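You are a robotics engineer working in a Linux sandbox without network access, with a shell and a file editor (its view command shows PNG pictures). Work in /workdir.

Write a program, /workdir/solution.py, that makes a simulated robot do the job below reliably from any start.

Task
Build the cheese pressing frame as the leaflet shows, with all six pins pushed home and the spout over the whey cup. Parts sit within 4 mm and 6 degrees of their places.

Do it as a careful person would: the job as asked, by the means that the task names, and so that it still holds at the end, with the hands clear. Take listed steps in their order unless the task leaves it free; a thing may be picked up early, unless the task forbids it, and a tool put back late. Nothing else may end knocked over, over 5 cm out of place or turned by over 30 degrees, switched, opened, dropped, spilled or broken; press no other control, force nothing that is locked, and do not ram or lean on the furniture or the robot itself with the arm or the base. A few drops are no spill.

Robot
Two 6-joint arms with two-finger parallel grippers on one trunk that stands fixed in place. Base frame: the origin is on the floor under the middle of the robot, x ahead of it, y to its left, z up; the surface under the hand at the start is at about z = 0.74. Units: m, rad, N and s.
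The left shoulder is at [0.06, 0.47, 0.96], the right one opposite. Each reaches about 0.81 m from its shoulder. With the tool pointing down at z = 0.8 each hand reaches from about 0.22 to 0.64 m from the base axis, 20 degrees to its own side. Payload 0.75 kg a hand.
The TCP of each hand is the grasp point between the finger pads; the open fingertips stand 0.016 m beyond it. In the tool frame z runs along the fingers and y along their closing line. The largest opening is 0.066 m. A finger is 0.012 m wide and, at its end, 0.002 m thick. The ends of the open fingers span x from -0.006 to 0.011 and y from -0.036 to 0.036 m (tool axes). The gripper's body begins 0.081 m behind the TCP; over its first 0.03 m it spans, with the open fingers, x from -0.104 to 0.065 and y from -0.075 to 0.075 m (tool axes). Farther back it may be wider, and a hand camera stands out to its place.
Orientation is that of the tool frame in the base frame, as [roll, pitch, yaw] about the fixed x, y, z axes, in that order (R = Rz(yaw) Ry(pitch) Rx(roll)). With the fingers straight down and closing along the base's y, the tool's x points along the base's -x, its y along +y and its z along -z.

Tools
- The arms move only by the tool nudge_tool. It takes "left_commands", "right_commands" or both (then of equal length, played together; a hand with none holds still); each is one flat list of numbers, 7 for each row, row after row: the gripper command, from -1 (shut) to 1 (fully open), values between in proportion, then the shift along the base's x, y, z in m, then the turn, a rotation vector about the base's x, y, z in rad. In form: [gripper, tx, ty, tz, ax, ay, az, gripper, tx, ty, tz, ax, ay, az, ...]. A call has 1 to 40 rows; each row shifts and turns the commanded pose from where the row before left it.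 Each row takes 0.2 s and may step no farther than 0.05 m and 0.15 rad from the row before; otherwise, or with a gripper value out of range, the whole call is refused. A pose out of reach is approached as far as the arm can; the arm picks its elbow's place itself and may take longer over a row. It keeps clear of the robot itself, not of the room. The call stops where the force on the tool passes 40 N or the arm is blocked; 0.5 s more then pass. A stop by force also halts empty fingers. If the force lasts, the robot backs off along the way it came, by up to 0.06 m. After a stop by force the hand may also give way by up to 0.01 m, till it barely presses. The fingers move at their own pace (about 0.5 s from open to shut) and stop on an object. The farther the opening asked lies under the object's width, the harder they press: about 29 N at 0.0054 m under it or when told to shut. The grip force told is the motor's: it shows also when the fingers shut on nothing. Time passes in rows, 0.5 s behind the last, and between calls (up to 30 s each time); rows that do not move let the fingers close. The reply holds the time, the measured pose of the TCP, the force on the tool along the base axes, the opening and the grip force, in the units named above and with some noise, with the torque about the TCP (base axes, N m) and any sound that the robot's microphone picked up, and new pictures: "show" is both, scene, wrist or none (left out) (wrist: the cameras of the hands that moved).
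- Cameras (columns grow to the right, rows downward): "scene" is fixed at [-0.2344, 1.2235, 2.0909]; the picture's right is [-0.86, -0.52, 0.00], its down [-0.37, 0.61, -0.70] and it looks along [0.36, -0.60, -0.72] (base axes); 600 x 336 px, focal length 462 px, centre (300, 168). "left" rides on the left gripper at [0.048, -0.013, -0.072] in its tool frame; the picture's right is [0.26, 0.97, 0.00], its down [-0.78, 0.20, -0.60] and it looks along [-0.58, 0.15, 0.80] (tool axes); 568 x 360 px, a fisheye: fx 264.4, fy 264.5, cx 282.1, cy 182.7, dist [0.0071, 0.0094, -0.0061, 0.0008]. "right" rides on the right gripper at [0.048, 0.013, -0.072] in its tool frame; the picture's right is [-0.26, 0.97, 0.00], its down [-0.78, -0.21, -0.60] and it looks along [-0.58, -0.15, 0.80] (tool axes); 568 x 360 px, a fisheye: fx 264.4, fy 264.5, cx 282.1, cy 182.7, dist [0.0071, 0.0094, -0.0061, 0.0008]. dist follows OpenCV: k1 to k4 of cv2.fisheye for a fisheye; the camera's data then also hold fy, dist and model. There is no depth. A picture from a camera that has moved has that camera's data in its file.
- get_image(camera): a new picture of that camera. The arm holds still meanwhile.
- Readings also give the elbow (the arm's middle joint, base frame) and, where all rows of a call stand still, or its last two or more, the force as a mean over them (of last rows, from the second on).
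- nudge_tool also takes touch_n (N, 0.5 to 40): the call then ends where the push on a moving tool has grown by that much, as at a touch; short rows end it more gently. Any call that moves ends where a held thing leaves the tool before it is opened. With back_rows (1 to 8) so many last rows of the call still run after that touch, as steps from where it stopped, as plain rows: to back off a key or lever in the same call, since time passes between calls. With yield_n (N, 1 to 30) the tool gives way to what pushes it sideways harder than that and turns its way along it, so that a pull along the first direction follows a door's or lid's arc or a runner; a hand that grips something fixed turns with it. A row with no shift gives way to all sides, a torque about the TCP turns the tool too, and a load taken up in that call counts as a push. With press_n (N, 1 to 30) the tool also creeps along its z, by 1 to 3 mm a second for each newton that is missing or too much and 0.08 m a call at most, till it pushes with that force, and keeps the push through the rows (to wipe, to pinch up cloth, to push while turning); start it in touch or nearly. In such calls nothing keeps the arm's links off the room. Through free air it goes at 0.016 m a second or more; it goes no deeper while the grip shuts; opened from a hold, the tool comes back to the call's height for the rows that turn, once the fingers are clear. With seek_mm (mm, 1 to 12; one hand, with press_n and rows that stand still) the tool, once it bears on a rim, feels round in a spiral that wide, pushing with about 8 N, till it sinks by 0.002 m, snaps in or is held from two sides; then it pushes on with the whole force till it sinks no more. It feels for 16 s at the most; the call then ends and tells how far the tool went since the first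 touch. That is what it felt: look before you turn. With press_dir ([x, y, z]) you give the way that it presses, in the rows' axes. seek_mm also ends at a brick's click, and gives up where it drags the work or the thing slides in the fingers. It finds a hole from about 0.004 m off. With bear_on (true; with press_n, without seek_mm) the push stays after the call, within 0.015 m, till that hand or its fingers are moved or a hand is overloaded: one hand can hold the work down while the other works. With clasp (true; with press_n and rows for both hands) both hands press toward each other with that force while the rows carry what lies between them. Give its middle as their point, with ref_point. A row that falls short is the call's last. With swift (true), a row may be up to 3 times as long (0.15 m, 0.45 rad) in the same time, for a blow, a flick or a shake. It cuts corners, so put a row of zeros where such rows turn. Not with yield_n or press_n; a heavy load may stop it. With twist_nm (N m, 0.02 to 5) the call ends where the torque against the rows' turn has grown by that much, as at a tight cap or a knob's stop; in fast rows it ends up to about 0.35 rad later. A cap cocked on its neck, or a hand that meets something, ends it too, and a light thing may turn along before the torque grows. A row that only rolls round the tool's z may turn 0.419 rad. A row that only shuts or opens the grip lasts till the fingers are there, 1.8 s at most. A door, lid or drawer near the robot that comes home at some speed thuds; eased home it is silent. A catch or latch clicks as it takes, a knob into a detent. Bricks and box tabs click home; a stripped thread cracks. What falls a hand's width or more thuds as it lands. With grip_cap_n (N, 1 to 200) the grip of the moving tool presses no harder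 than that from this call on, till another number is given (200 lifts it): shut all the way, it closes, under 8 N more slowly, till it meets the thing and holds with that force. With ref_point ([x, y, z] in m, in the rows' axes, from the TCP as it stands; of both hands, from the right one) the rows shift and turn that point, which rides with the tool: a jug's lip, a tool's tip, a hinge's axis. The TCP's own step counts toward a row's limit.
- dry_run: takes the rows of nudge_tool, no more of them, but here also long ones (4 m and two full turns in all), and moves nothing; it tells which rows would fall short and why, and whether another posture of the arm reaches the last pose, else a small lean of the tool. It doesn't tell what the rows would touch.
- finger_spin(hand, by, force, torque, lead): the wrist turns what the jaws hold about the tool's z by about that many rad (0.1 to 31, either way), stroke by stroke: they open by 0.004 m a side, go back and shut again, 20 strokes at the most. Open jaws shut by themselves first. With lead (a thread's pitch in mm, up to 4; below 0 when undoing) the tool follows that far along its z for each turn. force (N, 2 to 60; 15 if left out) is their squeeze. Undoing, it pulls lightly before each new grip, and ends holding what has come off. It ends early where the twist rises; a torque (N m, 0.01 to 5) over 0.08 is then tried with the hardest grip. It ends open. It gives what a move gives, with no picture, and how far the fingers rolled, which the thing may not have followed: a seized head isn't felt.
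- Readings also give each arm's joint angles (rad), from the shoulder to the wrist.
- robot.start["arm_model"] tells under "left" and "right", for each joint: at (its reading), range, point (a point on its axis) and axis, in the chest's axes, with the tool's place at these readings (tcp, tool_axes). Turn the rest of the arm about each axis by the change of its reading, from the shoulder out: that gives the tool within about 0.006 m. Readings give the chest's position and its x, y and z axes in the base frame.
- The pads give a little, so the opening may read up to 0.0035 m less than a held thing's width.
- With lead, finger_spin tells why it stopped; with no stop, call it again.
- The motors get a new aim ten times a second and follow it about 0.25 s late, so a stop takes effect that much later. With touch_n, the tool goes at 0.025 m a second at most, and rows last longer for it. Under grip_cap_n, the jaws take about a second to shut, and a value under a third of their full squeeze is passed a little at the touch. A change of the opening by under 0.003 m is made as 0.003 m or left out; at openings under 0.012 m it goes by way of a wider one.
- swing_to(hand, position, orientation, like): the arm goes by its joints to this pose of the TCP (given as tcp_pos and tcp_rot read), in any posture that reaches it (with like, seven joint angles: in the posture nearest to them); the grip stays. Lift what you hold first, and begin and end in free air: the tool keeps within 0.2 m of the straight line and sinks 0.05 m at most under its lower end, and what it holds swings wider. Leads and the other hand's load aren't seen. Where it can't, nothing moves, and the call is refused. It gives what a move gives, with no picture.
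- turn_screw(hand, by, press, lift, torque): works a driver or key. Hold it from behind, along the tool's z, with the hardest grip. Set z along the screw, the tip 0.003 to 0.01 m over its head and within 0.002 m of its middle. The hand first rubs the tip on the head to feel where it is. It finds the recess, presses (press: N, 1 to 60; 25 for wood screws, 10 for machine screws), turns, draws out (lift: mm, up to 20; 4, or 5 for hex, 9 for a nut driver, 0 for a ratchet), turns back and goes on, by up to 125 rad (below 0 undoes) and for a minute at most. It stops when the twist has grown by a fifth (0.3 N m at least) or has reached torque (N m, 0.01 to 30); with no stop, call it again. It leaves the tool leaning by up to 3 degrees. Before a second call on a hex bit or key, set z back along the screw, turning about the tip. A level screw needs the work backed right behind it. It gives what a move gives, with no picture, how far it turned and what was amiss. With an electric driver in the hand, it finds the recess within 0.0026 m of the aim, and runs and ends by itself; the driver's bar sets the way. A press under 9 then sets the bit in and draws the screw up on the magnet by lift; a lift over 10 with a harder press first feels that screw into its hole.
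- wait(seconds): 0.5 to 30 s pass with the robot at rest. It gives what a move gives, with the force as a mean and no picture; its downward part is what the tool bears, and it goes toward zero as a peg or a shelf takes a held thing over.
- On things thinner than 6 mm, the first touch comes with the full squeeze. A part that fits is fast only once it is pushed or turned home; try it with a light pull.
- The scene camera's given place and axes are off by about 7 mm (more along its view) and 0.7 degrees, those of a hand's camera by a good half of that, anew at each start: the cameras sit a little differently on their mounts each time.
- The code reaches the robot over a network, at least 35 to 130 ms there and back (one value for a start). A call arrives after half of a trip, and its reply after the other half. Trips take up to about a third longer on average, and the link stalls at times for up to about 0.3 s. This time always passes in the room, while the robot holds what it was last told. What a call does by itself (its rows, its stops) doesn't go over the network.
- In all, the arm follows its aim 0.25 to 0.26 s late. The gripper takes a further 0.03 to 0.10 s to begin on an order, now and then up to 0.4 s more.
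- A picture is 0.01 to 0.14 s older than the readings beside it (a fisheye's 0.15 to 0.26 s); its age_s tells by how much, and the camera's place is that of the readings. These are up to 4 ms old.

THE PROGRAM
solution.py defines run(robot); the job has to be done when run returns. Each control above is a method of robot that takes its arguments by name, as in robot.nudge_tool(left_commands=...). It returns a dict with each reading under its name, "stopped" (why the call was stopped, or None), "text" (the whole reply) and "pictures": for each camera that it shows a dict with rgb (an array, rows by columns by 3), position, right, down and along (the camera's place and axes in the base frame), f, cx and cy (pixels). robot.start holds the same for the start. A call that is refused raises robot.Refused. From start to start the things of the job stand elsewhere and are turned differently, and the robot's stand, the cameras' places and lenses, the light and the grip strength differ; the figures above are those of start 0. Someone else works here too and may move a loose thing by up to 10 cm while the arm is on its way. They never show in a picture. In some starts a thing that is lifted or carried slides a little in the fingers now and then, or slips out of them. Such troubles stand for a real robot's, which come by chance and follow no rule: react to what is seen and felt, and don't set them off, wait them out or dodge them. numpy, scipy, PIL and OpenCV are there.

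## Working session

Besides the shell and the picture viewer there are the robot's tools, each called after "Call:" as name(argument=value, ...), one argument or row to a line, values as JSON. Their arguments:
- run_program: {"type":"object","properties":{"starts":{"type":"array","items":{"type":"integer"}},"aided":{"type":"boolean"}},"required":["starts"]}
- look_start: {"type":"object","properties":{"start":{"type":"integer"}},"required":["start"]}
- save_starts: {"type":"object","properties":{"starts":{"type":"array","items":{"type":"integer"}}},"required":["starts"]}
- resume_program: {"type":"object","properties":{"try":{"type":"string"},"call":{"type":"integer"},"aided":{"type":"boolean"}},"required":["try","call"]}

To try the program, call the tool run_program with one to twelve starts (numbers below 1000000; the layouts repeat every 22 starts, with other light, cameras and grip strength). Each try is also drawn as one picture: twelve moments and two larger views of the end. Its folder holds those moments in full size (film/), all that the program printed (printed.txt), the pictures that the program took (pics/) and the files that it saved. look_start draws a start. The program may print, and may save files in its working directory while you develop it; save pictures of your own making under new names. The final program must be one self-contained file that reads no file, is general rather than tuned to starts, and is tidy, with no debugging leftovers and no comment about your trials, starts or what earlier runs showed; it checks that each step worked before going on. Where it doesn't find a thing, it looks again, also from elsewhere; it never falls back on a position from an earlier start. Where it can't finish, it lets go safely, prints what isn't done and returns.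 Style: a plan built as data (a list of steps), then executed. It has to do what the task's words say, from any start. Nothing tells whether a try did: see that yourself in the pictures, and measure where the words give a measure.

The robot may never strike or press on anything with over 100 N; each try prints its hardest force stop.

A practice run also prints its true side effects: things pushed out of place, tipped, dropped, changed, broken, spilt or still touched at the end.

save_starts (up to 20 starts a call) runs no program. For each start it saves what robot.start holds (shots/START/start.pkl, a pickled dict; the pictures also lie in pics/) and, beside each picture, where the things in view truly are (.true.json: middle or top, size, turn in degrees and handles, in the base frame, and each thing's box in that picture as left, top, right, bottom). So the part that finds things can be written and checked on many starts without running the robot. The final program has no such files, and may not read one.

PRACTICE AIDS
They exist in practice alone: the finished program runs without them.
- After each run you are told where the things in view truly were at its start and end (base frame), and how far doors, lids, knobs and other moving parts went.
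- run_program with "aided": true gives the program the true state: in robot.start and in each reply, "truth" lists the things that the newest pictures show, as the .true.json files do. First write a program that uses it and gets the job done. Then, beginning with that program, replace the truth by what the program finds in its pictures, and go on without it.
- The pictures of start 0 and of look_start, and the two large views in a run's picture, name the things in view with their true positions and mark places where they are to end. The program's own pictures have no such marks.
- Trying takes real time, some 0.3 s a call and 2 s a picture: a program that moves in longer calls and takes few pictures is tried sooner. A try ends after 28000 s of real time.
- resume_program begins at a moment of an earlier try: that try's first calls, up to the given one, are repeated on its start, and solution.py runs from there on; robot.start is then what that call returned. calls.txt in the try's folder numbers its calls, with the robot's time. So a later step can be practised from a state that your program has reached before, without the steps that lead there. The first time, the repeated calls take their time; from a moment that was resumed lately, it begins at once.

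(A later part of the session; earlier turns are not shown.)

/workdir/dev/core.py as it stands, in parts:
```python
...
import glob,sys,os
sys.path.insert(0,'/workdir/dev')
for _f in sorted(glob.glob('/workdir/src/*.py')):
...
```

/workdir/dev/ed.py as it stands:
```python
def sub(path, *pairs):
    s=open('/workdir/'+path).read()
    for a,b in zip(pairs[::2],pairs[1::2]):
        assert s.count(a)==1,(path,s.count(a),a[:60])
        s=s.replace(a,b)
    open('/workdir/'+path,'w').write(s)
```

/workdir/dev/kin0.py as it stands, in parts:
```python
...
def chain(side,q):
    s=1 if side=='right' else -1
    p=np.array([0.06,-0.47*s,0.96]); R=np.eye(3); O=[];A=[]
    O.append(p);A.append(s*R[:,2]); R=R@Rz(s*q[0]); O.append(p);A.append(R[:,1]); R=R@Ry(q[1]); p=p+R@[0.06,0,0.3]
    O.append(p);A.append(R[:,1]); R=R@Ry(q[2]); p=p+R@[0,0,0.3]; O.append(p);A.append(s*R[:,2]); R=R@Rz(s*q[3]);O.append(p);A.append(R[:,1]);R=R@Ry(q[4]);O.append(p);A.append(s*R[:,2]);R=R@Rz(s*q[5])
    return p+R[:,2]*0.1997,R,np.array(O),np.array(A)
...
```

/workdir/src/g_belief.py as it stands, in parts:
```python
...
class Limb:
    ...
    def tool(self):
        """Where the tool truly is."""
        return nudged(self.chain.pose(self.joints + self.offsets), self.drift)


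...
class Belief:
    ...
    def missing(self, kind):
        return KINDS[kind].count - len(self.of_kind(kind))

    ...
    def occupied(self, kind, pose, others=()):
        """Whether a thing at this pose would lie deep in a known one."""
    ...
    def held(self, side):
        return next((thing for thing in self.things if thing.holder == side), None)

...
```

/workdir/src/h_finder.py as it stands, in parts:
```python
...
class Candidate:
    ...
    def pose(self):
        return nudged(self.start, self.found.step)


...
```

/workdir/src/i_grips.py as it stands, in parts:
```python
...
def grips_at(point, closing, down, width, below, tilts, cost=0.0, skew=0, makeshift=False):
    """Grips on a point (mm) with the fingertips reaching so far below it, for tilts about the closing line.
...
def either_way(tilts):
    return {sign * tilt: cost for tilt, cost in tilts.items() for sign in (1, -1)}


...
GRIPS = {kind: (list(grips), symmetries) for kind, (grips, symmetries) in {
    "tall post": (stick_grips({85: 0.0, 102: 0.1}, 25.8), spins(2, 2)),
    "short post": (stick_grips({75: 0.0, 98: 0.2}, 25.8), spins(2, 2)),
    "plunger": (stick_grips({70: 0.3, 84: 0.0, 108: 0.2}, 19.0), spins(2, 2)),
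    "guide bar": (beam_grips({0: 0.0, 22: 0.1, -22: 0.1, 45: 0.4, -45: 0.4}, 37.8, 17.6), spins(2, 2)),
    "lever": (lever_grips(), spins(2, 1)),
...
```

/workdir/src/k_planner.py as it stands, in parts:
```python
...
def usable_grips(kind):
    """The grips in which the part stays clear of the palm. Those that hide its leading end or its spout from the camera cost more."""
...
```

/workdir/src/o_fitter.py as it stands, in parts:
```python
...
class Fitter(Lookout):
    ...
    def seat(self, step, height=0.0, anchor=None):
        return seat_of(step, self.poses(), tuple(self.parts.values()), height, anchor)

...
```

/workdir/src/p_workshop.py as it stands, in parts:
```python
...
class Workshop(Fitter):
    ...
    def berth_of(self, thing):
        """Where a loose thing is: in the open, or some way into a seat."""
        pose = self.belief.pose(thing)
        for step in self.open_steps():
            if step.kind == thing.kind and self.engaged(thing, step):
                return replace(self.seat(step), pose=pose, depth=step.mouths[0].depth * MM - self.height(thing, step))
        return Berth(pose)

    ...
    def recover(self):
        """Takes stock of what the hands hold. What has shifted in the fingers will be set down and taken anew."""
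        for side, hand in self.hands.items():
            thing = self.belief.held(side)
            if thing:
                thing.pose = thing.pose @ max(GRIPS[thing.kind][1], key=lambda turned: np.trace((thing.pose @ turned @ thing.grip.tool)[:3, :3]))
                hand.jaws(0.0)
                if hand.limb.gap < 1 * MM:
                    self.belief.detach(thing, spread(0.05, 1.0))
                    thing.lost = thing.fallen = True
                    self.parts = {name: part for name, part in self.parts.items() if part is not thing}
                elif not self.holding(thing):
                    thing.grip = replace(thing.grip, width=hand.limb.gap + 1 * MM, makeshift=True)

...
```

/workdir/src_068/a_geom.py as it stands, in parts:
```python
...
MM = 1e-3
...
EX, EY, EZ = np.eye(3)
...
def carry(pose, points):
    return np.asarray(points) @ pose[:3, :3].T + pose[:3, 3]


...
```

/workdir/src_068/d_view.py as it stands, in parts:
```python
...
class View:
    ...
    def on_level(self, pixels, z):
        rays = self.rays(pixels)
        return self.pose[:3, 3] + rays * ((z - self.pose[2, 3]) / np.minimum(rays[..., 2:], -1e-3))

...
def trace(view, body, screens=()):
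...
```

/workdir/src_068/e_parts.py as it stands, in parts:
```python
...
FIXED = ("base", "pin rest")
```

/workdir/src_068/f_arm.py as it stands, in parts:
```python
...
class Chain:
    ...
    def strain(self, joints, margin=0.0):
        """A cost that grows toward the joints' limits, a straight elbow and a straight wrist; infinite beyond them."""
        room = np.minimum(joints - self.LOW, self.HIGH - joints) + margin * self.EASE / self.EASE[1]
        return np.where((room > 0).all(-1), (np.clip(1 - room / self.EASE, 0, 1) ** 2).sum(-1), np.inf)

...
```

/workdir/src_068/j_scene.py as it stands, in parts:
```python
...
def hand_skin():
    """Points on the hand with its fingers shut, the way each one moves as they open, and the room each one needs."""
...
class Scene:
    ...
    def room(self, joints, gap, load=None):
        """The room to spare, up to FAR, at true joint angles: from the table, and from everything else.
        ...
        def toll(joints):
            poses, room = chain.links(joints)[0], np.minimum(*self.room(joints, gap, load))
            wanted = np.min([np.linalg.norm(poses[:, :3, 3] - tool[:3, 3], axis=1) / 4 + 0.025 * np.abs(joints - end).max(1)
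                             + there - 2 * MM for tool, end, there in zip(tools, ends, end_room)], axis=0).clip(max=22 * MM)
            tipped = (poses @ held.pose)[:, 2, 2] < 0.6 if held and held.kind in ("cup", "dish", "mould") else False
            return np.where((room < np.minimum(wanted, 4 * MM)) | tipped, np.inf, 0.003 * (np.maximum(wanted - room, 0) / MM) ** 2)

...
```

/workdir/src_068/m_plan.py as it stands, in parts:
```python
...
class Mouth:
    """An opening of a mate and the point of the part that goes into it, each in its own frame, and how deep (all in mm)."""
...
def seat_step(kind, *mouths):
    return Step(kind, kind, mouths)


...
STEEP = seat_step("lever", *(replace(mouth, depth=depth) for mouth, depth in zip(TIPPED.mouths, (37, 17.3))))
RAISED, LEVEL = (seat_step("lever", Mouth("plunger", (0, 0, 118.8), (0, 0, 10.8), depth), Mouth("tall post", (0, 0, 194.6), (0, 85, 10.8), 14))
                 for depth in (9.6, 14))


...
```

```bash
cd /workdir && for s in h_finder.py:306 i_grips.py:75 j_scene.py:134 j_scene.py:138 k_planner.py:100 k_planner.py:155 n_lookout.py:123 o_fitter.py:276 o_fitter.py:347; do f=${s%%:*}; n=${s##*:}; echo "--- $s"; sed -n "$((n-1)),$((n+1))p" src/$f; done; grep -n -A8 "def on_level" src/d_view.py; grep -n "on_level" src/*.py; cat dev/ed.py
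```

```text
--- h_finder.py:306
                whole, fill, spill = self.colouring(kind, nudged(pose, found.step), screens)
                merit = found.agreement - 1.5 * max(0.62 - found.weakest, 0) - max(0.45 - fill, 0) - 0.25 * max(spill - 0.4, 0) * (kind.name not in FIXED)
                yield Candidate(kind, pose, found, whole, merit)
--- i_grips.py:75
    for outward, skew in itertools.product(rz(angles * DEG)[:, :, 0], skews):
        yield from grips_at(radius * outward + z * EZ, outward, -EZ, 3.7, below, either_way({43: 0.7, 50: 1.0, 57: 1.4}), abs(skew) / 12, skew)

--- j_scene.py:134
            inward = unit((chain.shoulder - pose[:3, 3]) * (1, 1, 0))
            shifts = rng.uniform(0, wide, (24, 1)) * EZ + rng.uniform(0, wide, (24, 1)) ** 2 / wide * inward + rng.normal(0, wide / 8, (24, 3))
            poses[:, :3, 3] += shifts
--- j_scene.py:138
            drawn[:, 3:] = np.where(rng.random((24, 1)) < 0.5, joints[3:], drawn[:, 3:])
            costs = np.linalg.norm(shifts, axis=1) + 0.03 * chain.strain(drawn) + toll(drawn) + 10 * (self.FAR - np.minimum(*self.room(drawn, gap, load)))
            return drawn[np.argsort(costs)[:min(np.isfinite(costs).sum(), 1)]]
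--- k_planner.py:100
    widths = np.array([grips[k].width for k in which])
    sunk = 6 * MM if scene.belief.held(scene.side) and not (taking or berth.mates) else 0.8 * MM    # a part may be let go just above the table

--- k_planner.py:155
    """The grips that sit squarely on the lever and keep the hand to the right of the plunger."""
    return [grip for grip in usable_grips("lever") if abs(grip.tool[2, 1]) < 0.01 and carry(grip.tool, hand_skin()[0])[:, 1].max() < -5 * MM]

--- n_lookout.py:123
        for _ in range(10):
            belief.hints = [hint for hint in belief.hints if belief.missing(hint.kind.name) and not belief.occupied(hint.kind.name, hint.pose)]
            if not belief.hints:
--- o_fitter.py:276
        if self.engaged(thing, step):
            thing.pose = thing.pose @ max(GRIPS[thing.kind][1], key=lambda turned: np.sum((self.belief.pose(thing) @ turned * seat.pose)[:3, :3]))
        else:
--- o_fitter.py:347
    def outlook(self, hand, thing, count):
        """The side, the direction and the leeway (degrees) of the view that best shows whether a part is in its seat, after so many others."""
        if thing.kind == "lever":
51:    def on_level(self, pixels, z):
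52-        rays = self.rays(pixels)
53-        return self.pose[:3, 3] + rays * ((z - self.pose[2, 3]) / np.minimum(rays[..., 2:], -1e-3))
54-
55-    def lookup(self, image, pixels):
56-        index = np.rint(pixels).astype(int)
57-        return image[np.clip(index[..., 1], 0, self.height - 1), np.clip(index[..., 0], 0, self.width - 1)]
58-
59-    def shows(self, pixels):
src/d_view.py:51:    def on_level(self, pixels, z):
def sub(path, *pairs):
    s=open('/workdir/'+path).read()
    for a,b in zip(pairs[::2],pairs[1::2]):
        assert s.count(a)==1,(path,s.count(a),a[:60])
        s=s.replace(a,b)
    open('/workdir/'+path,'w').write(s)
```

```bash
cd /workdir && cat src/n_lookout.py src/f_arm.py
```

```text
# ---------------------------------------------------------------- looking round

class Hopeless(Exception):
    """The job cannot be finished."""


class Lookout:
    """Takes pictures and keeps the belief up with them."""

    BASE_GUESSES = [(0.42, 0.1), (0.42, -0.03), (0.42, 0.22), (0.54, 0.1), (0.33, 0.1), (0.5, -0.15), (0.5, 0.3)]
    SWEEP = {"left": [(0.6, 0.17), (0.64, 0.42), (0.48, 0.56), (0.3, 0.52), (0.4, 0.34), (0.27, 0.17)],
             "right": [(0.58, -0.1), (0.66, -0.33), (0.52, -0.48), (0.3, -0.46), (0.42, -0.27), (0.28, -0.13)]}

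    def __init__(self, robot):
        self.robot, self.belief = robot, Belief(robot.start)
        self.hands = {side: Hand(robot, self.belief, side) for side in SIDES}

    def use(self, side):
        """This hand, with the other one out of its way unless that holds something."""
        if not self.belief.held(other_side(side)):
            self.hands[other_side(side)].park()
        return self.hands[side]

    def look(self, side, lax=False, slacks=None, doubted=None):
        """Takes a picture, and returns for each known thing whether it showed (None if it was out of sight).

        A doubted thing has to compete anew with the missing ones for its place.
        """
        belief, limb = self.belief, self.belief.limbs[side]
        shot = Shot(belief, side, self.robot.get_image(camera=side)["pictures"][side])
        if limb.anchors < 3 and limb.gap > 0.9 * MAX_GAP:
            shot.calibrate()
        if limb.anchors < 2:
            bases = belief.of_kind("base")
            shot.discover(["base"], 0.5)
            limb.anchors += bool(shot.track(bases[0]) if bases else belief.of_kind("base"))
            if limb.anchors < 2:
                return {}
        limb.anchors += 1
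        seen = shot.track_all(slacks or {})
        for thing, shown in seen.items():
            sure = thing.fitted or thing.holder or thing.kind == "base" or thing.kind in FIXED and thing.sightings > 2
            if shown is False and not sure and shot.well_placed(thing.pose, thing.shape):
                thing.lost = True
        shot.map_table()
        if doubted:
            doubted.lost = True
        shot.discover(KINDS, *((0.58, 0.7) if lax else ()))
        if doubted and doubted.lost:
            doubted.lost = belief.occupied(doubted.kind, doubted.pose)
        belief.settle()
        return seen

    def inspect(self, side, target, distance, within, tried=None, axis=EZ, **options):
        """Looks at a point, from a new direction if eyes that were tried are listed. Returns what look() does, if it can."""
        hand = self.use(side)
        for joints in viewpoints(self.belief, side, target, distance, within, tried or (), axis):
            try:
                hand.travel(joints)
            except Setback:
                continue
            if hand.opening < MAX_GAP and not self.belief.held(side):
                hand.jaws(MAX_GAP)
            if tried is not None:
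                tried.append(self.belief.camera(side)[:3, 3])
            return self.look(side, **options)
        return {}

    def nearer(self, point):
        """The side whose arm is free and nearer to a point."""
        return min(SIDES, key=lambda side: np.linalg.norm(self.belief.limbs[side].chain.shoulder - point) + bool(self.belief.held(side)))

    def survey(self):
        """Ties each arm to the base plate, and sweeps the table with it."""
        belief = self.belief
        for side in SIDES:
            tried = []
            for guess in self.BASE_GUESSES:
                bases = belief.of_kind("base")
                self.inspect(side, carry(bases[0].pose, [-0.02, 0, 0.02]) if bases else np.array([*guess, TABLE]), 0.36, 25, tried)
                if belief.limbs[side].anchors >= 2:
                    break
            else:
                raise Hopeless("the base plate is not to be seen")
            for place in self.SWEEP[side]:
                self.inspect(side, np.array([*place, TABLE]), 0.34, 22)
        for _ in range(2):
            belief.table.outline(belief.known())
            self.follow_hints()
            self.confirm()
            for kind in KINDS:
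                self.find(kind)
        belief.table.outline(belief.known())
        for pin in belief.of_kind("pin"):
            if abs(pin.pose[2, 0]) > 0.07 or pin.pose[2, 3] > TABLE + 10 * MM:
                self.gauge(pin)

    def gauge(self, thing):
        """Looks from both sides at a thing that may lean on something, since its height is hard to tell from above."""
        centre, radius = carry(thing.pose, thing.shape.ball[0]), thing.shape.ball[1]
        beside = np.linalg.eigh(np.cov(carry(thing.pose, thing.shape.skeleton)[:, :2].T))[1][:, 0]
        self.belief.loosen(thing, thing.lie.doubt(4 * MM, True))
        for sign in (1, -1):
            self.inspect(self.nearer(centre), centre, 0.14 + radius, 20, axis=unit(np.append(sign * beside, 1.2)))

    def study(self, shape, pose, tried=None, **options):
        """Looks at a shape from above, with the nearer hand."""
        centre = carry(pose, shape.ball[0])
        return self.inspect(self.nearer(centre), centre, 0.2 + shape.ball[1], 25, tried, **options)

    def confirm(self):
        """Looks again at each thing that has seldom shown, and gives it up if it does not show now."""
        for thing in self.belief.things:
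            if thing.sightings < 3 and not thing.lost:
                thing.lost = not self.study(thing.shape, thing.pose).get(thing)

    def follow_hints(self, lax=False):
        """Looks closer at what earlier pictures seemed to show of the missing things."""
        belief, tried = self.belief, []
        for _ in range(10):
            belief.hints = [hint for hint in belief.hints if belief.missing(hint.kind.name) and not belief.occupied(hint.kind.name, hint.pose)]
            if not belief.hints:
                return
            hint = max(belief.hints, key=lambda hint: hint.merit)
            belief.hints.remove(hint)
            self.study(hint.kind.shape, hint.pose, tried, lax=lax)

    def find(self, kind, everywhere=True):
        """Searches for the missing things of a kind: round where they were, among their look-alikes, and all over the table."""
        belief, tried = self.belief, []
        lost = [thing for thing in belief.things if thing.kind == kind and thing.lost]
        places = [(carry(thing.pose, thing.shape.ball[0])[:2] + shift, None)
                  for shift in ((0, 0), (0.07, 0), (-0.07, 0), (0, 0.08), (0, -0.08)) for thing in lost]
        for _ in range(2 * everywhere):
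            places += [(carry(thing.pose, thing.shape.ball[0])[:2], thing) for thing in belief.known() if self.may_be(thing, kind)]
            places += [(place + belief.rng.uniform(-0.06, 0.06, 2), None) for side in SIDES for place in self.SWEEP[side]]
        for count, (place, doubted) in enumerate(places):
            if not belief.missing(kind):
                break
            target, lax = np.array([*place, TABLE]), count > 13 and not doubted
            self.inspect(self.nearer(target), target, 0.3, 22, tried, lax=lax, doubted=doubted)
            self.follow_hints(lax)

    def find_anew(self, thing):
        """Searches for a thing that may have fallen. Returns whether it has turned up; if not, it is taken to be where it was."""
        thing.lost = thing.fallen = True
        self.find(thing.kind)
        found, thing.lost = not thing.lost, False
        return found

    @staticmethod
    def may_be(thing, kind):
        """Whether a loose thing looks enough like another kind to have been taken for the wrong one."""
        return KINDS[thing.kind].colour == KINDS[kind].colour and not (thing.kind in (kind, *FIXED) or thing.fitted or thing.holder)


# ---------------------------------------------------------------- the arms

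class Chain:
    """Kinematics of one arm."""

    LOW = np.array([-1.9, -1.2, 0.44, -2.9, 0.13, -2.93])
    HIGH = np.array([1.9, 1.212, 2.85, 2.9, 2.12, 2.93])
    EASE = np.array([0.3, 0.16, 0.49, 0.4, 0.54, 0.25])
    UPPER, FORE, HAND = np.array([0.0595, 0, 0.3]), 0.3, 0.1998
    CRANK = np.arctan2(UPPER[0], UPPER[2])

    def __init__(self, side, chest):
        self.sign = 1 if side == "right" else -1
        self.shoulder = np.array([0.06, -0.47 * self.sign, 0]) + chest

    def links(self, joints):
        """Tool poses, elbows and wrists for rows of joint angles."""
        q = np.atleast_2d(joints)
        upper = rz(self.sign * q[:, 0]) @ ry(q[:, 1])
        fore = upper @ ry(q[:, 2])
        elbow = self.shoulder + upper @ self.UPPER
        wrist = elbow + fore[:, :, 2] * self.FORE
        poses = np.tile(np.eye(4), (len(q), 1, 1))
        poses[:, :3, :3] = fore @ rz(self.sign * q[:, 3]) @ ry(q[:, 4]) @ rz(self.sign * q[:, 5])
        poses[:, :3, 3] = wrist + poses[:, :3, 2] * self.HAND
        return poses, elbow, wrist

    def pose(self, joints):
        return self.links(joints)[0][0]

    def jacobian(self, joints):
        poses = self.links(joints + np.vstack([np.zeros(6), 1e-6 * np.eye(6)]))[0]
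        return np.array([step_to(poses[0], pose) for pose in poses[1:]]).T / 1e-6

    def solve(self, poses):
        """Joint angles for tool poses, with the elbow up and the wrist bent forward. Out of reach, the arm is straight."""
        poses = np.reshape(poses, (-1, 4, 4))
        wrist = poses[:, :3, 3] - poses[:, :3, 2] * self.HAND - self.shoulder
        span, upper = np.linalg.norm(wrist, axis=1), np.linalg.norm(self.UPPER)
        bend = np.arccos(np.clip((span ** 2 - upper ** 2 - self.FORE ** 2) / (2 * upper * self.FORE), -1, 1))
        swing = np.arctan2(wrist[:, 1], wrist[:, 0])
        lean = (np.arctan2(np.hypot(wrist[:, 0], wrist[:, 1]), wrist[:, 2])
                - np.arctan2(self.FORE * np.sin(bend), upper + self.FORE * np.cos(bend)))
        m = (rz(swing) @ ry(lean + bend)).transpose(0, 2, 1) @ poses[:, :3, :3]
        return np.column_stack([self.sign * swing, lean - self.CRANK, bend + self.CRANK,
                                self.sign * np.arctan2(m[:, 1, 2], m[:, 0, 2]), np.arccos(np.clip(m[:, 2, 2], -1, 1)),
                                self.sign * np.arctan2(m[:, 2, 1], -m[:, 2, 0])])

    def strain(self, joints, margin=0.0):
        """A cost that grows toward the joints' limits, a straight elbow and a straight wrist; infinite beyond them."""
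        room = np.minimum(joints - self.LOW, self.HIGH - joints) + margin * self.EASE / self.EASE[1]
        return np.where((room > 0).all(-1), (np.clip(1 - room / self.EASE, 0, 1) ** 2).sum(-1), np.inf)

    def near(self, pose, joints):
        """The joint angles for a pose that is close to that of the given ones."""
        scale = np.array([1, 1, 1, 0.15, 0.15, 0.15])
        for _ in range(4):
            jacobian, miss = self.jacobian(joints) * scale[:, None], step_to(self.pose(joints), pose) * scale
            joints = joints + np.linalg.solve(jacobian.T @ jacobian + 1e-4 * np.eye(6), jacobian.T @ miss)
        return joints
```

```bash
cd /workdir && cat > /tmp/e1.py <<'EOF'
import sys; sys.path.insert(0,'/workdir/dev')
from ed import sub
sub('src/d_view.py', '''    def on_level(self, pixels, z):
        rays = self.rays(pixels)
        return self.pose[:3, 3] + rays * ((z - self.pose[2, 3]) / np.minimum(rays[..., 2:], -1e-3))

''', '')
sub('src/h_finder.py', '''                merit = found.agreement - 1.5 * max(0.62 - found.weakest, 0) - max(0.45 - fill, 0) - 0.25 * max(spill - 0.4, 0) * (kind.name not in FIXED)
''', '''                merit = (found.agreement - 1.5 * max(0.62 - found.weakest, 0) - max(0.45 - fill, 0)
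                         - 0.25 * max(spill - 0.4, 0) * (kind.name not in FIXED))
''')
sub('src/i_grips.py', '''        yield from grips_at(radius * outward + z * EZ, outward, -EZ, 3.7, below, either_way({43: 0.7, 50: 1.0, 57: 1.4}), abs(skew) / 12, skew)
''', '''        tilts = either_way({43: 0.7, 50: 1.0, 57: 1.4})
        yield from grips_at(radius * outward + z * EZ, outward, -EZ, 3.7, below, tilts, abs(skew) / 12, skew)
''')
sub('src/j_scene.py', '''            shifts = rng.uniform(0, wide, (24, 1)) * EZ + rng.uniform(0, wide, (24, 1)) ** 2 / wide * inward + rng.normal(0, wide / 8, (24, 3))
''', '''            shifts = (rng.uniform(0, wide, (24, 1)) * EZ + rng.uniform(0, wide, (24, 1)) ** 2 / wide * inward
                      + rng.normal(0, wide / 8, (24, 3)))
''', '''            costs = np.linalg.norm(shifts, axis=1) + 0.03 * chain.strain(drawn) + toll(drawn) + 10 * (self.FAR - np.minimum(*self.room(drawn, gap, load)))
''', '''            costs = (np.linalg.norm(shifts, axis=1) + 0.03 * chain.strain(drawn) + toll(drawn)
                     + 10 * (self.FAR - np.minimum(*self.room(drawn, gap, load))))
''')
sub('src/k_planner.py', '''    sunk = 6 * MM if scene.belief.held(scene.side) and not (taking or berth.mates) else 0.8 * MM    # a part may be let go just above the table
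''', '''    # A part may be let go just above the table.
    sunk = 6 * MM if scene.belief.held(scene.side) and not (taking or berth.mates) else 0.8 * MM
''', '''    return [grip for grip in usable_grips("lever") if abs(grip.tool[2, 1]) < 0.01 and carry(grip.tool, hand_skin()[0])[:, 1].max() < -5 * MM]
''', '''    return [grip for grip in usable_grips("lever")
            if abs(grip.tool[2, 1]) < 0.01 and carry(grip.tool, hand_skin()[0])[:, 1].max() < -5 * MM]
''')
sub('src/m_plan.py', '''RAISED, LEVEL = (seat_step("lever", Mouth("plunger", (0, 0, 118.8), (0, 0, 10.8), depth), Mouth("tall post", (0, 0, 194.6), (0, 85, 10.8), 14))
                 for depth in (9.6, 14))
''', '''RAISED, LEVEL = (seat_step("lever", Mouth("plunger", (0, 0, 118.8), (0, 0, 10.8), depth),
                           Mouth("tall post", (0, 0, 194.6), (0, 85, 10.8), 14)) for depth in (9.6, 14))
''')
sub('src/n_lookout.py', '''            belief.hints = [hint for hint in belief.hints if belief.missing(hint.kind.name) and not belief.occupied(hint.kind.name, hint.pose)]
''', '''            belief.hints = [hint for hint in belief.hints
                            if belief.missing(hint.kind.name) and not belief.occupied(hint.kind.name, hint.pose)]
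''')
sub('src/o_fitter.py', '''            thing.pose = thing.pose @ max(GRIPS[thing.kind][1], key=lambda turned: np.sum((self.belief.pose(thing) @ turned * seat.pose)[:3, :3]))
''', '''            pose = self.belief.pose(thing)
            thing.pose = thing.pose @ max(GRIPS[thing.kind][1], key=lambda turned: np.sum((pose @ turned * seat.pose)[:3, :3]))
''', '''        """The side, the direction and the leeway (degrees) of the view that best shows whether a part is in its seat, after so many others."""
''', '''        """The side, direction and leeway (degrees) of the view that best shows whether a part is in its seat, after so many others."""
''')
sub('src/p_workshop.py', '''                thing.pose = thing.pose @ max(GRIPS[thing.kind][1], key=lambda turned: np.trace((thing.pose @ turned @ thing.grip.tool)[:3, :3]))
''', '''                thing.pose = max((thing.pose @ turned for turned in GRIPS[thing.kind][1]),
                                 key=lambda pose: np.trace((pose @ thing.grip.tool)[:3, :3]))
''')
EOF
python /tmp/e1.py && awk 'length>140 {print FILENAME":"FNR": "length}' src/*.py; sed -n 68,80p src/i_grips.py; cat src/l_motion.py
```

```text
    for outward in rz(angles * DEG)[:, :, 0]:
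        yield from grips_at(radius * outward + z * EZ, outward, -EZ, 3.7, below, either_way(LEANS))


def skewed_grips(angles, radius, z, below, skews):
    """Grips on the near wall of a vessel that stands too far off for any other."""
    for outward, skew in itertools.product(rz(angles * DEG)[:, :, 0], skews):
        tilts = either_way({43: 0.7, 50: 1.0, 57: 1.4})
        yield from grips_at(radius * outward + z * EZ, outward, -EZ, 3.7, below, tilts, abs(skew) / 12, skew)


def round_grips(z, width, below, highest):
    """Grips across a round part. To stretch for a far one, the very fingertips take it higher up."""


# ---------------------------------------------------------------- moving a hand

class Setback(Exception):
    """Something has not gone as planned. The belief tells where things stand, and the step is planned anew."""


class Hand:
    """Moves one arm to true poses. A joint stands still while its aim is within a band round it, which the rows make up for."""

    STIFFNESS = np.array([50, 240, 220, 55, 40, 10])
    PLAY = np.array([2.6, 5.0, 7.8, 2.2, 3.2, 2.3]) * 1e-3
    PLAY_BY_REACH = np.array([0, 21, 3, 0, 0, 0]) * 1e-3
    SAG_BY_REACH = np.array([0, 37, 28, 46, 16, 0]) * 1e-3
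    RUN_UP = np.array([5, 14, 12]) * 1e-3

    def __init__(self, robot, belief, side):
        self.robot, self.belief, self.side, self.limb = robot, belief, side, belief.limbs[side]
        self.bias, self.play, self.ways, self.opening, self.parked = np.zeros(6), self.PLAY, np.zeros(6), MAX_GAP, False
        self.aim, self.vague = self.band(self.limb.joints)[0], False
        self.wary = False       # after a stop, the next journey is a slow one

    def band(self, joints):
        """The middle and the half width of the aims at which the joints stay where they are."""
        reach = self.limb.chain.jacobian(joints)[2]
        return joints + self.bias + self.SAG_BY_REACH * reach, self.play + self.PLAY_BY_REACH * np.abs(reach)

    def call(self, rows, **options):
        """Sends rows of steps, and takes in the readings."""
        order = 2 * self.opening / MAX_GAP - 1
        commands = [float(value) for row in rows for value in (order, *row)]
        reply = self.robot.nudge_tool(**{self.side + "_commands": commands}, **options)
        self.belief.read(reply)
        self.parked = False
        if reply["stopped"]:
            self.aim, self.bias = self.limb.joints.copy(), np.zeros(6)
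        return reply

    def drive(self, rows, ways=None):
        """Runs rows to their end. Told which way each joint was driven through free air, it checks where they have got to."""
        rows, start, before = rows + [np.zeros(6)], self.limb.joints, self.ways
        self.ways = np.zeros(6)
        for first in range(0, len(rows), 40):
            stopped = self.wary = self.call(rows[first:first + 40])["stopped"]
            if stopped:
                raise Setback(f"the {self.side} arm was stopped: {stopped}")
        if ways is not None:
            self.settle(ways, before, self.limb.joints - start)

    def settle(self, ways, before, change):
        """Finds the bands anew. What stays the same from place to place is an error of the aim itself."""
        middle, play = self.band(self.limb.joints)
        slack, far, self.vague = self.aim - middle, min(np.abs(change).max() / 0.6 + self.vague, 1), False
        error = slack - np.where(ways == 0, np.clip(slack, -play, play), ways * play)
        if np.linalg.norm(self.limb.chain.jacobian(self.limb.joints)[:3] @ error) > (9 + 30 * far) * MM:
            self.relax()
            self.aim = self.band(self.limb.joints)[0]
            raise Setback(f"the {self.side} arm was held up")
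        self.ways = np.where(ways * change > 1e-3, ways, 0)
        widening = 0.06 * (self.ways * before < 0) * (far < 0.17) * np.clip(error * ways, -self.PLAY, self.PLAY)
        bias = self.bias + error - widening * ways
        self.bias, self.play = np.clip(bias * (1 - 0.45 * far), -0.035, 0.035), self.play + widening
        self.aim = self.aim + self.bias - bias

    def rows_to(self, aim):
        step = step_to(self.limb.chain.pose(self.aim), self.limb.chain.pose(aim))
        count = int(max(np.linalg.norm(step[:3]) / 0.048, np.linalg.norm(step[3:]) / 0.145)) + 1
        self.aim = aim
        return [step / count] * count

    def follow(self, path):
        """Runs through rows of joint readings."""
        at, rows, ways = self.limb.joints, [], np.zeros(6)
        for joints in path:
            change = np.where(np.abs(joints - at) > 0.4e-3, joints - at, 0)
            at, ways = at + change, np.where(change == 0, ways, np.sign(change))
            middle, play = self.band(at)
            rows += self.rows_to(middle + ways * play)
        self.drive(rows, ways)

    def relax(self):
        """Stops pushing."""
        self.drive(self.rows_to(self.band(self.limb.joints)[0]))

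    def travel(self, goal, exact=False):
        """Goes to true joint angles by a free route. To be exact, it takes stock shortly before the end."""
        limb, scene = self.limb, Scene(self.belief, self.side)
        corners = scene.route(goal, limb.gap)
        if corners is None and np.minimum(*scene.room(limb.joints + limb.offsets, limb.gap, scene.load())) < 8 * MM:
            self.escape()
            corners = scene.route(goal, limb.gap)
        if corners is None:
            raise Setback(f"the {self.side} arm has no free route")
        path = []
        for start, end in zip(corners, corners[1:]):
            span = np.linalg.norm((end - start) * (0.55, 0.55, 0.45, 0.2, 0.25, 0.2))
            shares = np.linspace(0, 1, int(span / (0.004 if self.wary else 0.026)) + 3)[1:, None]
            shares = 0.5 * shares + 0.25 * (1 - np.cos(np.pi * shares))
            path += [*(start + shares * (end - start)), end]
        path = np.array(path) - limb.offsets
        for leg in np.split(path, [-6] if len(path) > 14 and exact else []):
            self.follow(leg)

    def travel_to(self, tool):
        self.travel(self.limb.chain.solve(tool)[0], True)

    def check_reach(self, joints):
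        if not np.isfinite(self.limb.chain.strain(joints, 0.016)).all():
            raise Setback(f"the {self.side} arm cannot reach")

    def glide(self, goal, stride=6 * MM):
        """Goes straight to a true pose."""
        limb, start = self.limb, self.limb.tool()
        step = step_to(start, goal)
        count = int(max(np.linalg.norm(step[:3]), 0.2 * np.linalg.norm(step[3:])) / stride) + 1
        path = limb.chain.solve(np.array([nudged(start, step * share) for share in np.arange(count + 1) / count]))
        path = limb.joints + path[1:] - path[0]
        self.check_reach(path[count // 2:])
        self.follow([limb.joints + np.clip(path[0] - limb.joints, -0.5e-3, 0.5e-3), *path])

    def escape(self):
        """Gets out of a tight place."""
        goal = Scene(self.belief, self.side).way_out(self.limb.gap)
        if goal is None:
            raise Setback(f"the {self.side} hand has no way out")
        self.glide(goal)

    def pull_in(self):
        """Slides a held part over the table toward the shoulder, as far as there is room. Returns whether there was any."""
        limb, scene, tool = self.limb, Scene(self.belief, self.side), self.limb.tool()
        inward = unit((limb.chain.shoulder - tool[:3, 3]) * (1, 1, 0))
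        shifts = (rz(np.array([0, 20, -20, 40, -40]) * DEG) @ inward)[:, None] * np.arange(8, 90, 8)[:, None] * MM
        strain, joints = strains(limb, np.array([[shifted(tool, shift) for shift in lane] for lane in shifts]))
        room = scene.room(joints.reshape(-1, 6), limb.gap, scene.load())[1].reshape(strain.shape)
        gain = np.logical_and.accumulate(np.isfinite(strain) & (joints[..., 4] > 0.22) & (room > 3 * MM), 1) * (shifts @ inward)
        if gain.max() > 10 * MM:
            self.glide(shifted(tool, shifts.reshape(-1, 3)[gain.argmax()]), 2 * MM)
        return gain.max() > 10 * MM

    def sink(self):
        """Goes straight down for as long as there is room."""
        scene, poses = Scene(self.belief, self.side), [shifted(self.limb.tool(), -drop * EZ) for drop in np.arange(0, 0.5, 3 * MM)]
        room = np.minimum(*scene.room(self.limb.chain.solve(poses), self.limb.gap, scene.load()))
        self.glide(poses[np.argmax(room < 0)])

    def back_off(self, distance):
        """Draws the hand back along its fingers if it can, and else by another way."""
        try:
            self.glide(backed(self.limb.tool(), distance))
        except Setback:
            self.escape()

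    def run_up(self, goal, natural):
        """A shift much like the natural one, from which each large joint has some way to go to the goal, and one way only."""
        chain = self.limb.chain
        start, end = chain.solve(np.array([shifted(goal, natural), goal]))
        leads = np.array(list(itertools.product(*[[lead] if abs(lead) > least else [least, -least]
                                                  for lead, least in zip(start - end, self.RUN_UP)], [0], [0], [0])))
        shifts = chain.links(end + leads)[2] - chain.links(end)[2]
        return shifts[np.argmin(np.linalg.norm(shifts - natural, axis=1) - 0.9 * shifts @ unit(natural))]

    def steer(self, goal, point, way, free=True):
        """Brings a point of the hand to where it is at a goal pose, finely across the way. A plain shift does this best."""
        limb, tool = self.limb, self.limb.tool()
        tolerance = spread(np.array([0.3, 0.3, 0.9]) * MM, 2 * DEG, np.column_stack([*across(way), way]))
        scale = np.linalg.cholesky(np.linalg.inv(tolerance)).T @ leverage(tool[:3, 3], point)
        miss, effects = scale @ step_to(tool, goal), scale @ limb.chain.jacobian(limb.joints + limb.offsets)
        middle, play = self.band(limb.joints)
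        rates, slack = np.linalg.inv(limb.chain.jacobian(self.aim))[:, :3], self.aim - middle
        shift = self.miss(goal, point)
        for wide in np.array([5, 2, 0.7, 0.25]) * MM:
            shifts = np.vstack([shift, self.belief.rng.normal(shift, wide, (400, 3))])
            slacks = slack + shifts @ rates.T
            kept = np.clip(slacks, -play, play)
            doubts = 0.12 * np.abs(kept - np.clip(slack, -play, play)) * np.linalg.norm(effects, axis=0)
            best = np.argmin(((miss - (slacks - kept) @ effects.T) ** 2 + doubts ** 2).sum(1))
            shift, change = shifts[best], (slacks - kept)[best]
        self.aim = limb.chain.near(shifted(limb.chain.pose(self.aim), shift), self.aim)
        count = int(np.linalg.norm(shift) / (4.5 * MM)) + 1
        self.drive([np.append(shift / count, np.zeros(3))] * count, np.sign(change) * (np.abs(change) > 0.7e-3) if free else None)

    def miss(self, goal, point):
        """The shift that a point of the hand still has to make."""
        return point - carry(self.limb.tool() @ inverse(goal), point)

    def close_in(self, goal, point, way, shares, tolerance):
        """Steers to a goal pose by shares of what is left, and on until it is met closely enough across the way."""
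        for share in shares:
            rest = (share - 1) * self.miss(goal, point)
            self.steer(shifted(goal, rest), point + rest, way)
        for slack in (1, 1.15, 1.4, 1.8):
            miss = self.miss(goal, point)
            if np.linalg.norm(np.cross(miss, way)) < slack * tolerance and abs(miss @ way) < 2.5 * MM:
                return
            self.steer(goal, point, way)

    def push(self, goal, force):
        """Heads for a true pose in touch with something. Each joint is aimed beyond it by as much as the force will bend it."""
        limb = self.limb
        start, end, beyond = limb.chain.solve(np.array([limb.tool(), goal, shifted(goal, force * MM)]))
        self.check_reach(limb.joints + end - start)
        ways = np.clip((beyond - start) / 1e-3, -1, 1)
        here, there = (middle + ways * play for middle, play in map(self.band, (limb.joints, limb.joints + end - start)))
        taking_up = self.rows_to(np.where(ways * (here - self.aim) > 0, here, self.aim))
        lean = force @ limb.chain.jacobian(end)[:3] / self.STIFFNESS
        self.drive(taking_up + [row / 2 for row in self.rows_to(there + lean) * 2])

    def slide(self, line, way, goal, most, level, wiggle=0.0):
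        """Pushes down a line to a height, as hard as that takes, up to the most. Returns the height reached.

        The line gives the tool's pose and its leading point for a height. The arm is softer on a level line, so the stages
        are shorter there. Where it sticks on the way, the hand tries a wiggle to each side.
        """
        give = ((way @ self.limb.chain.jacobian(self.limb.joints)[:3]) ** 2 / self.STIFFNESS).sum()
        asides = [sign * wiggle * axis for axis in across(way) for sign in (1, -1)]
        height, force, easy, aside, untried = -self.miss(*line(0)) @ way, 0.4, True, np.zeros(3), 4
        for _ in range(36):
            stage = height - np.clip((height + 1 * MM) * easy, 1.5 * MM, (8 if level else 16) * MM)
            stage = goal if stage < goal + 2 * MM * easy else stage
            if stage < 0:
                force = max(force, min(most, 3 if level else 1.5))
            self.push(shifted(line(stage)[0], aside), -force * way)
            before, height = height, -self.miss(*line(0)) @ way
            stuck = height > before - 0.7 * MM
            easy, untried = not stuck and height < stage + 2.5 * MM, untried if stuck else 4
            if stage == goal and height < goal + 2.5 * MM:
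                break
            if stuck and wiggle and untried and force > 0.4 * most and height > 4.5 * MM:
                asides, aside, untried = asides[1:] + asides[:1], asides[0], untried - 1
            elif stuck and force >= most:
                break
            else:
                force = np.clip(1.6 * force + 1 if stuck else force + (height - stage) / give, 0.4, most)
        return height

    def dip(self, line, way, goal):
        """Feels its way down a line to a height, and stops at the first sign of being held up."""
        start = height = stage = -self.miss(*line(0)) @ way
        while height > goal and (height < stage + 3.5 * MM or stage > start - 6 * MM):
            stage -= 2.5 * MM
            self.steer(*line(stage), way, False)
            height = -self.miss(*line(0)) @ way

    def seek(self, direction, force):
        """Feels round for an opening, and pushes into it."""
        reply = self.call([np.zeros(6)] * 3, press_n=force, seek_mm=4, press_dir=[float(value) for value in direction])
        if not reply["stopped"]:
            chain, (middle, play) = self.limb.chain, self.band(self.limb.joints)
            effects = direction @ chain.jacobian(self.limb.joints)[:3]
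            depth = np.abs(effects) @ play + force * effects ** 2 @ (1 / self.STIFFNESS)
            self.aim, self.vague = chain.near(shifted(chain.pose(middle), depth * direction), self.aim), True

    def jaws(self, opening, **options):
        self.opening = opening
        self.call([np.zeros(6)] * 3, **options)

    def park(self):
        if not self.parked:
            self.travel(self.limb.chain.solve(frame([0.28, -0.5 * self.limb.chain.sign, 1.02], DOWN))[0])
            self.parked = True
```

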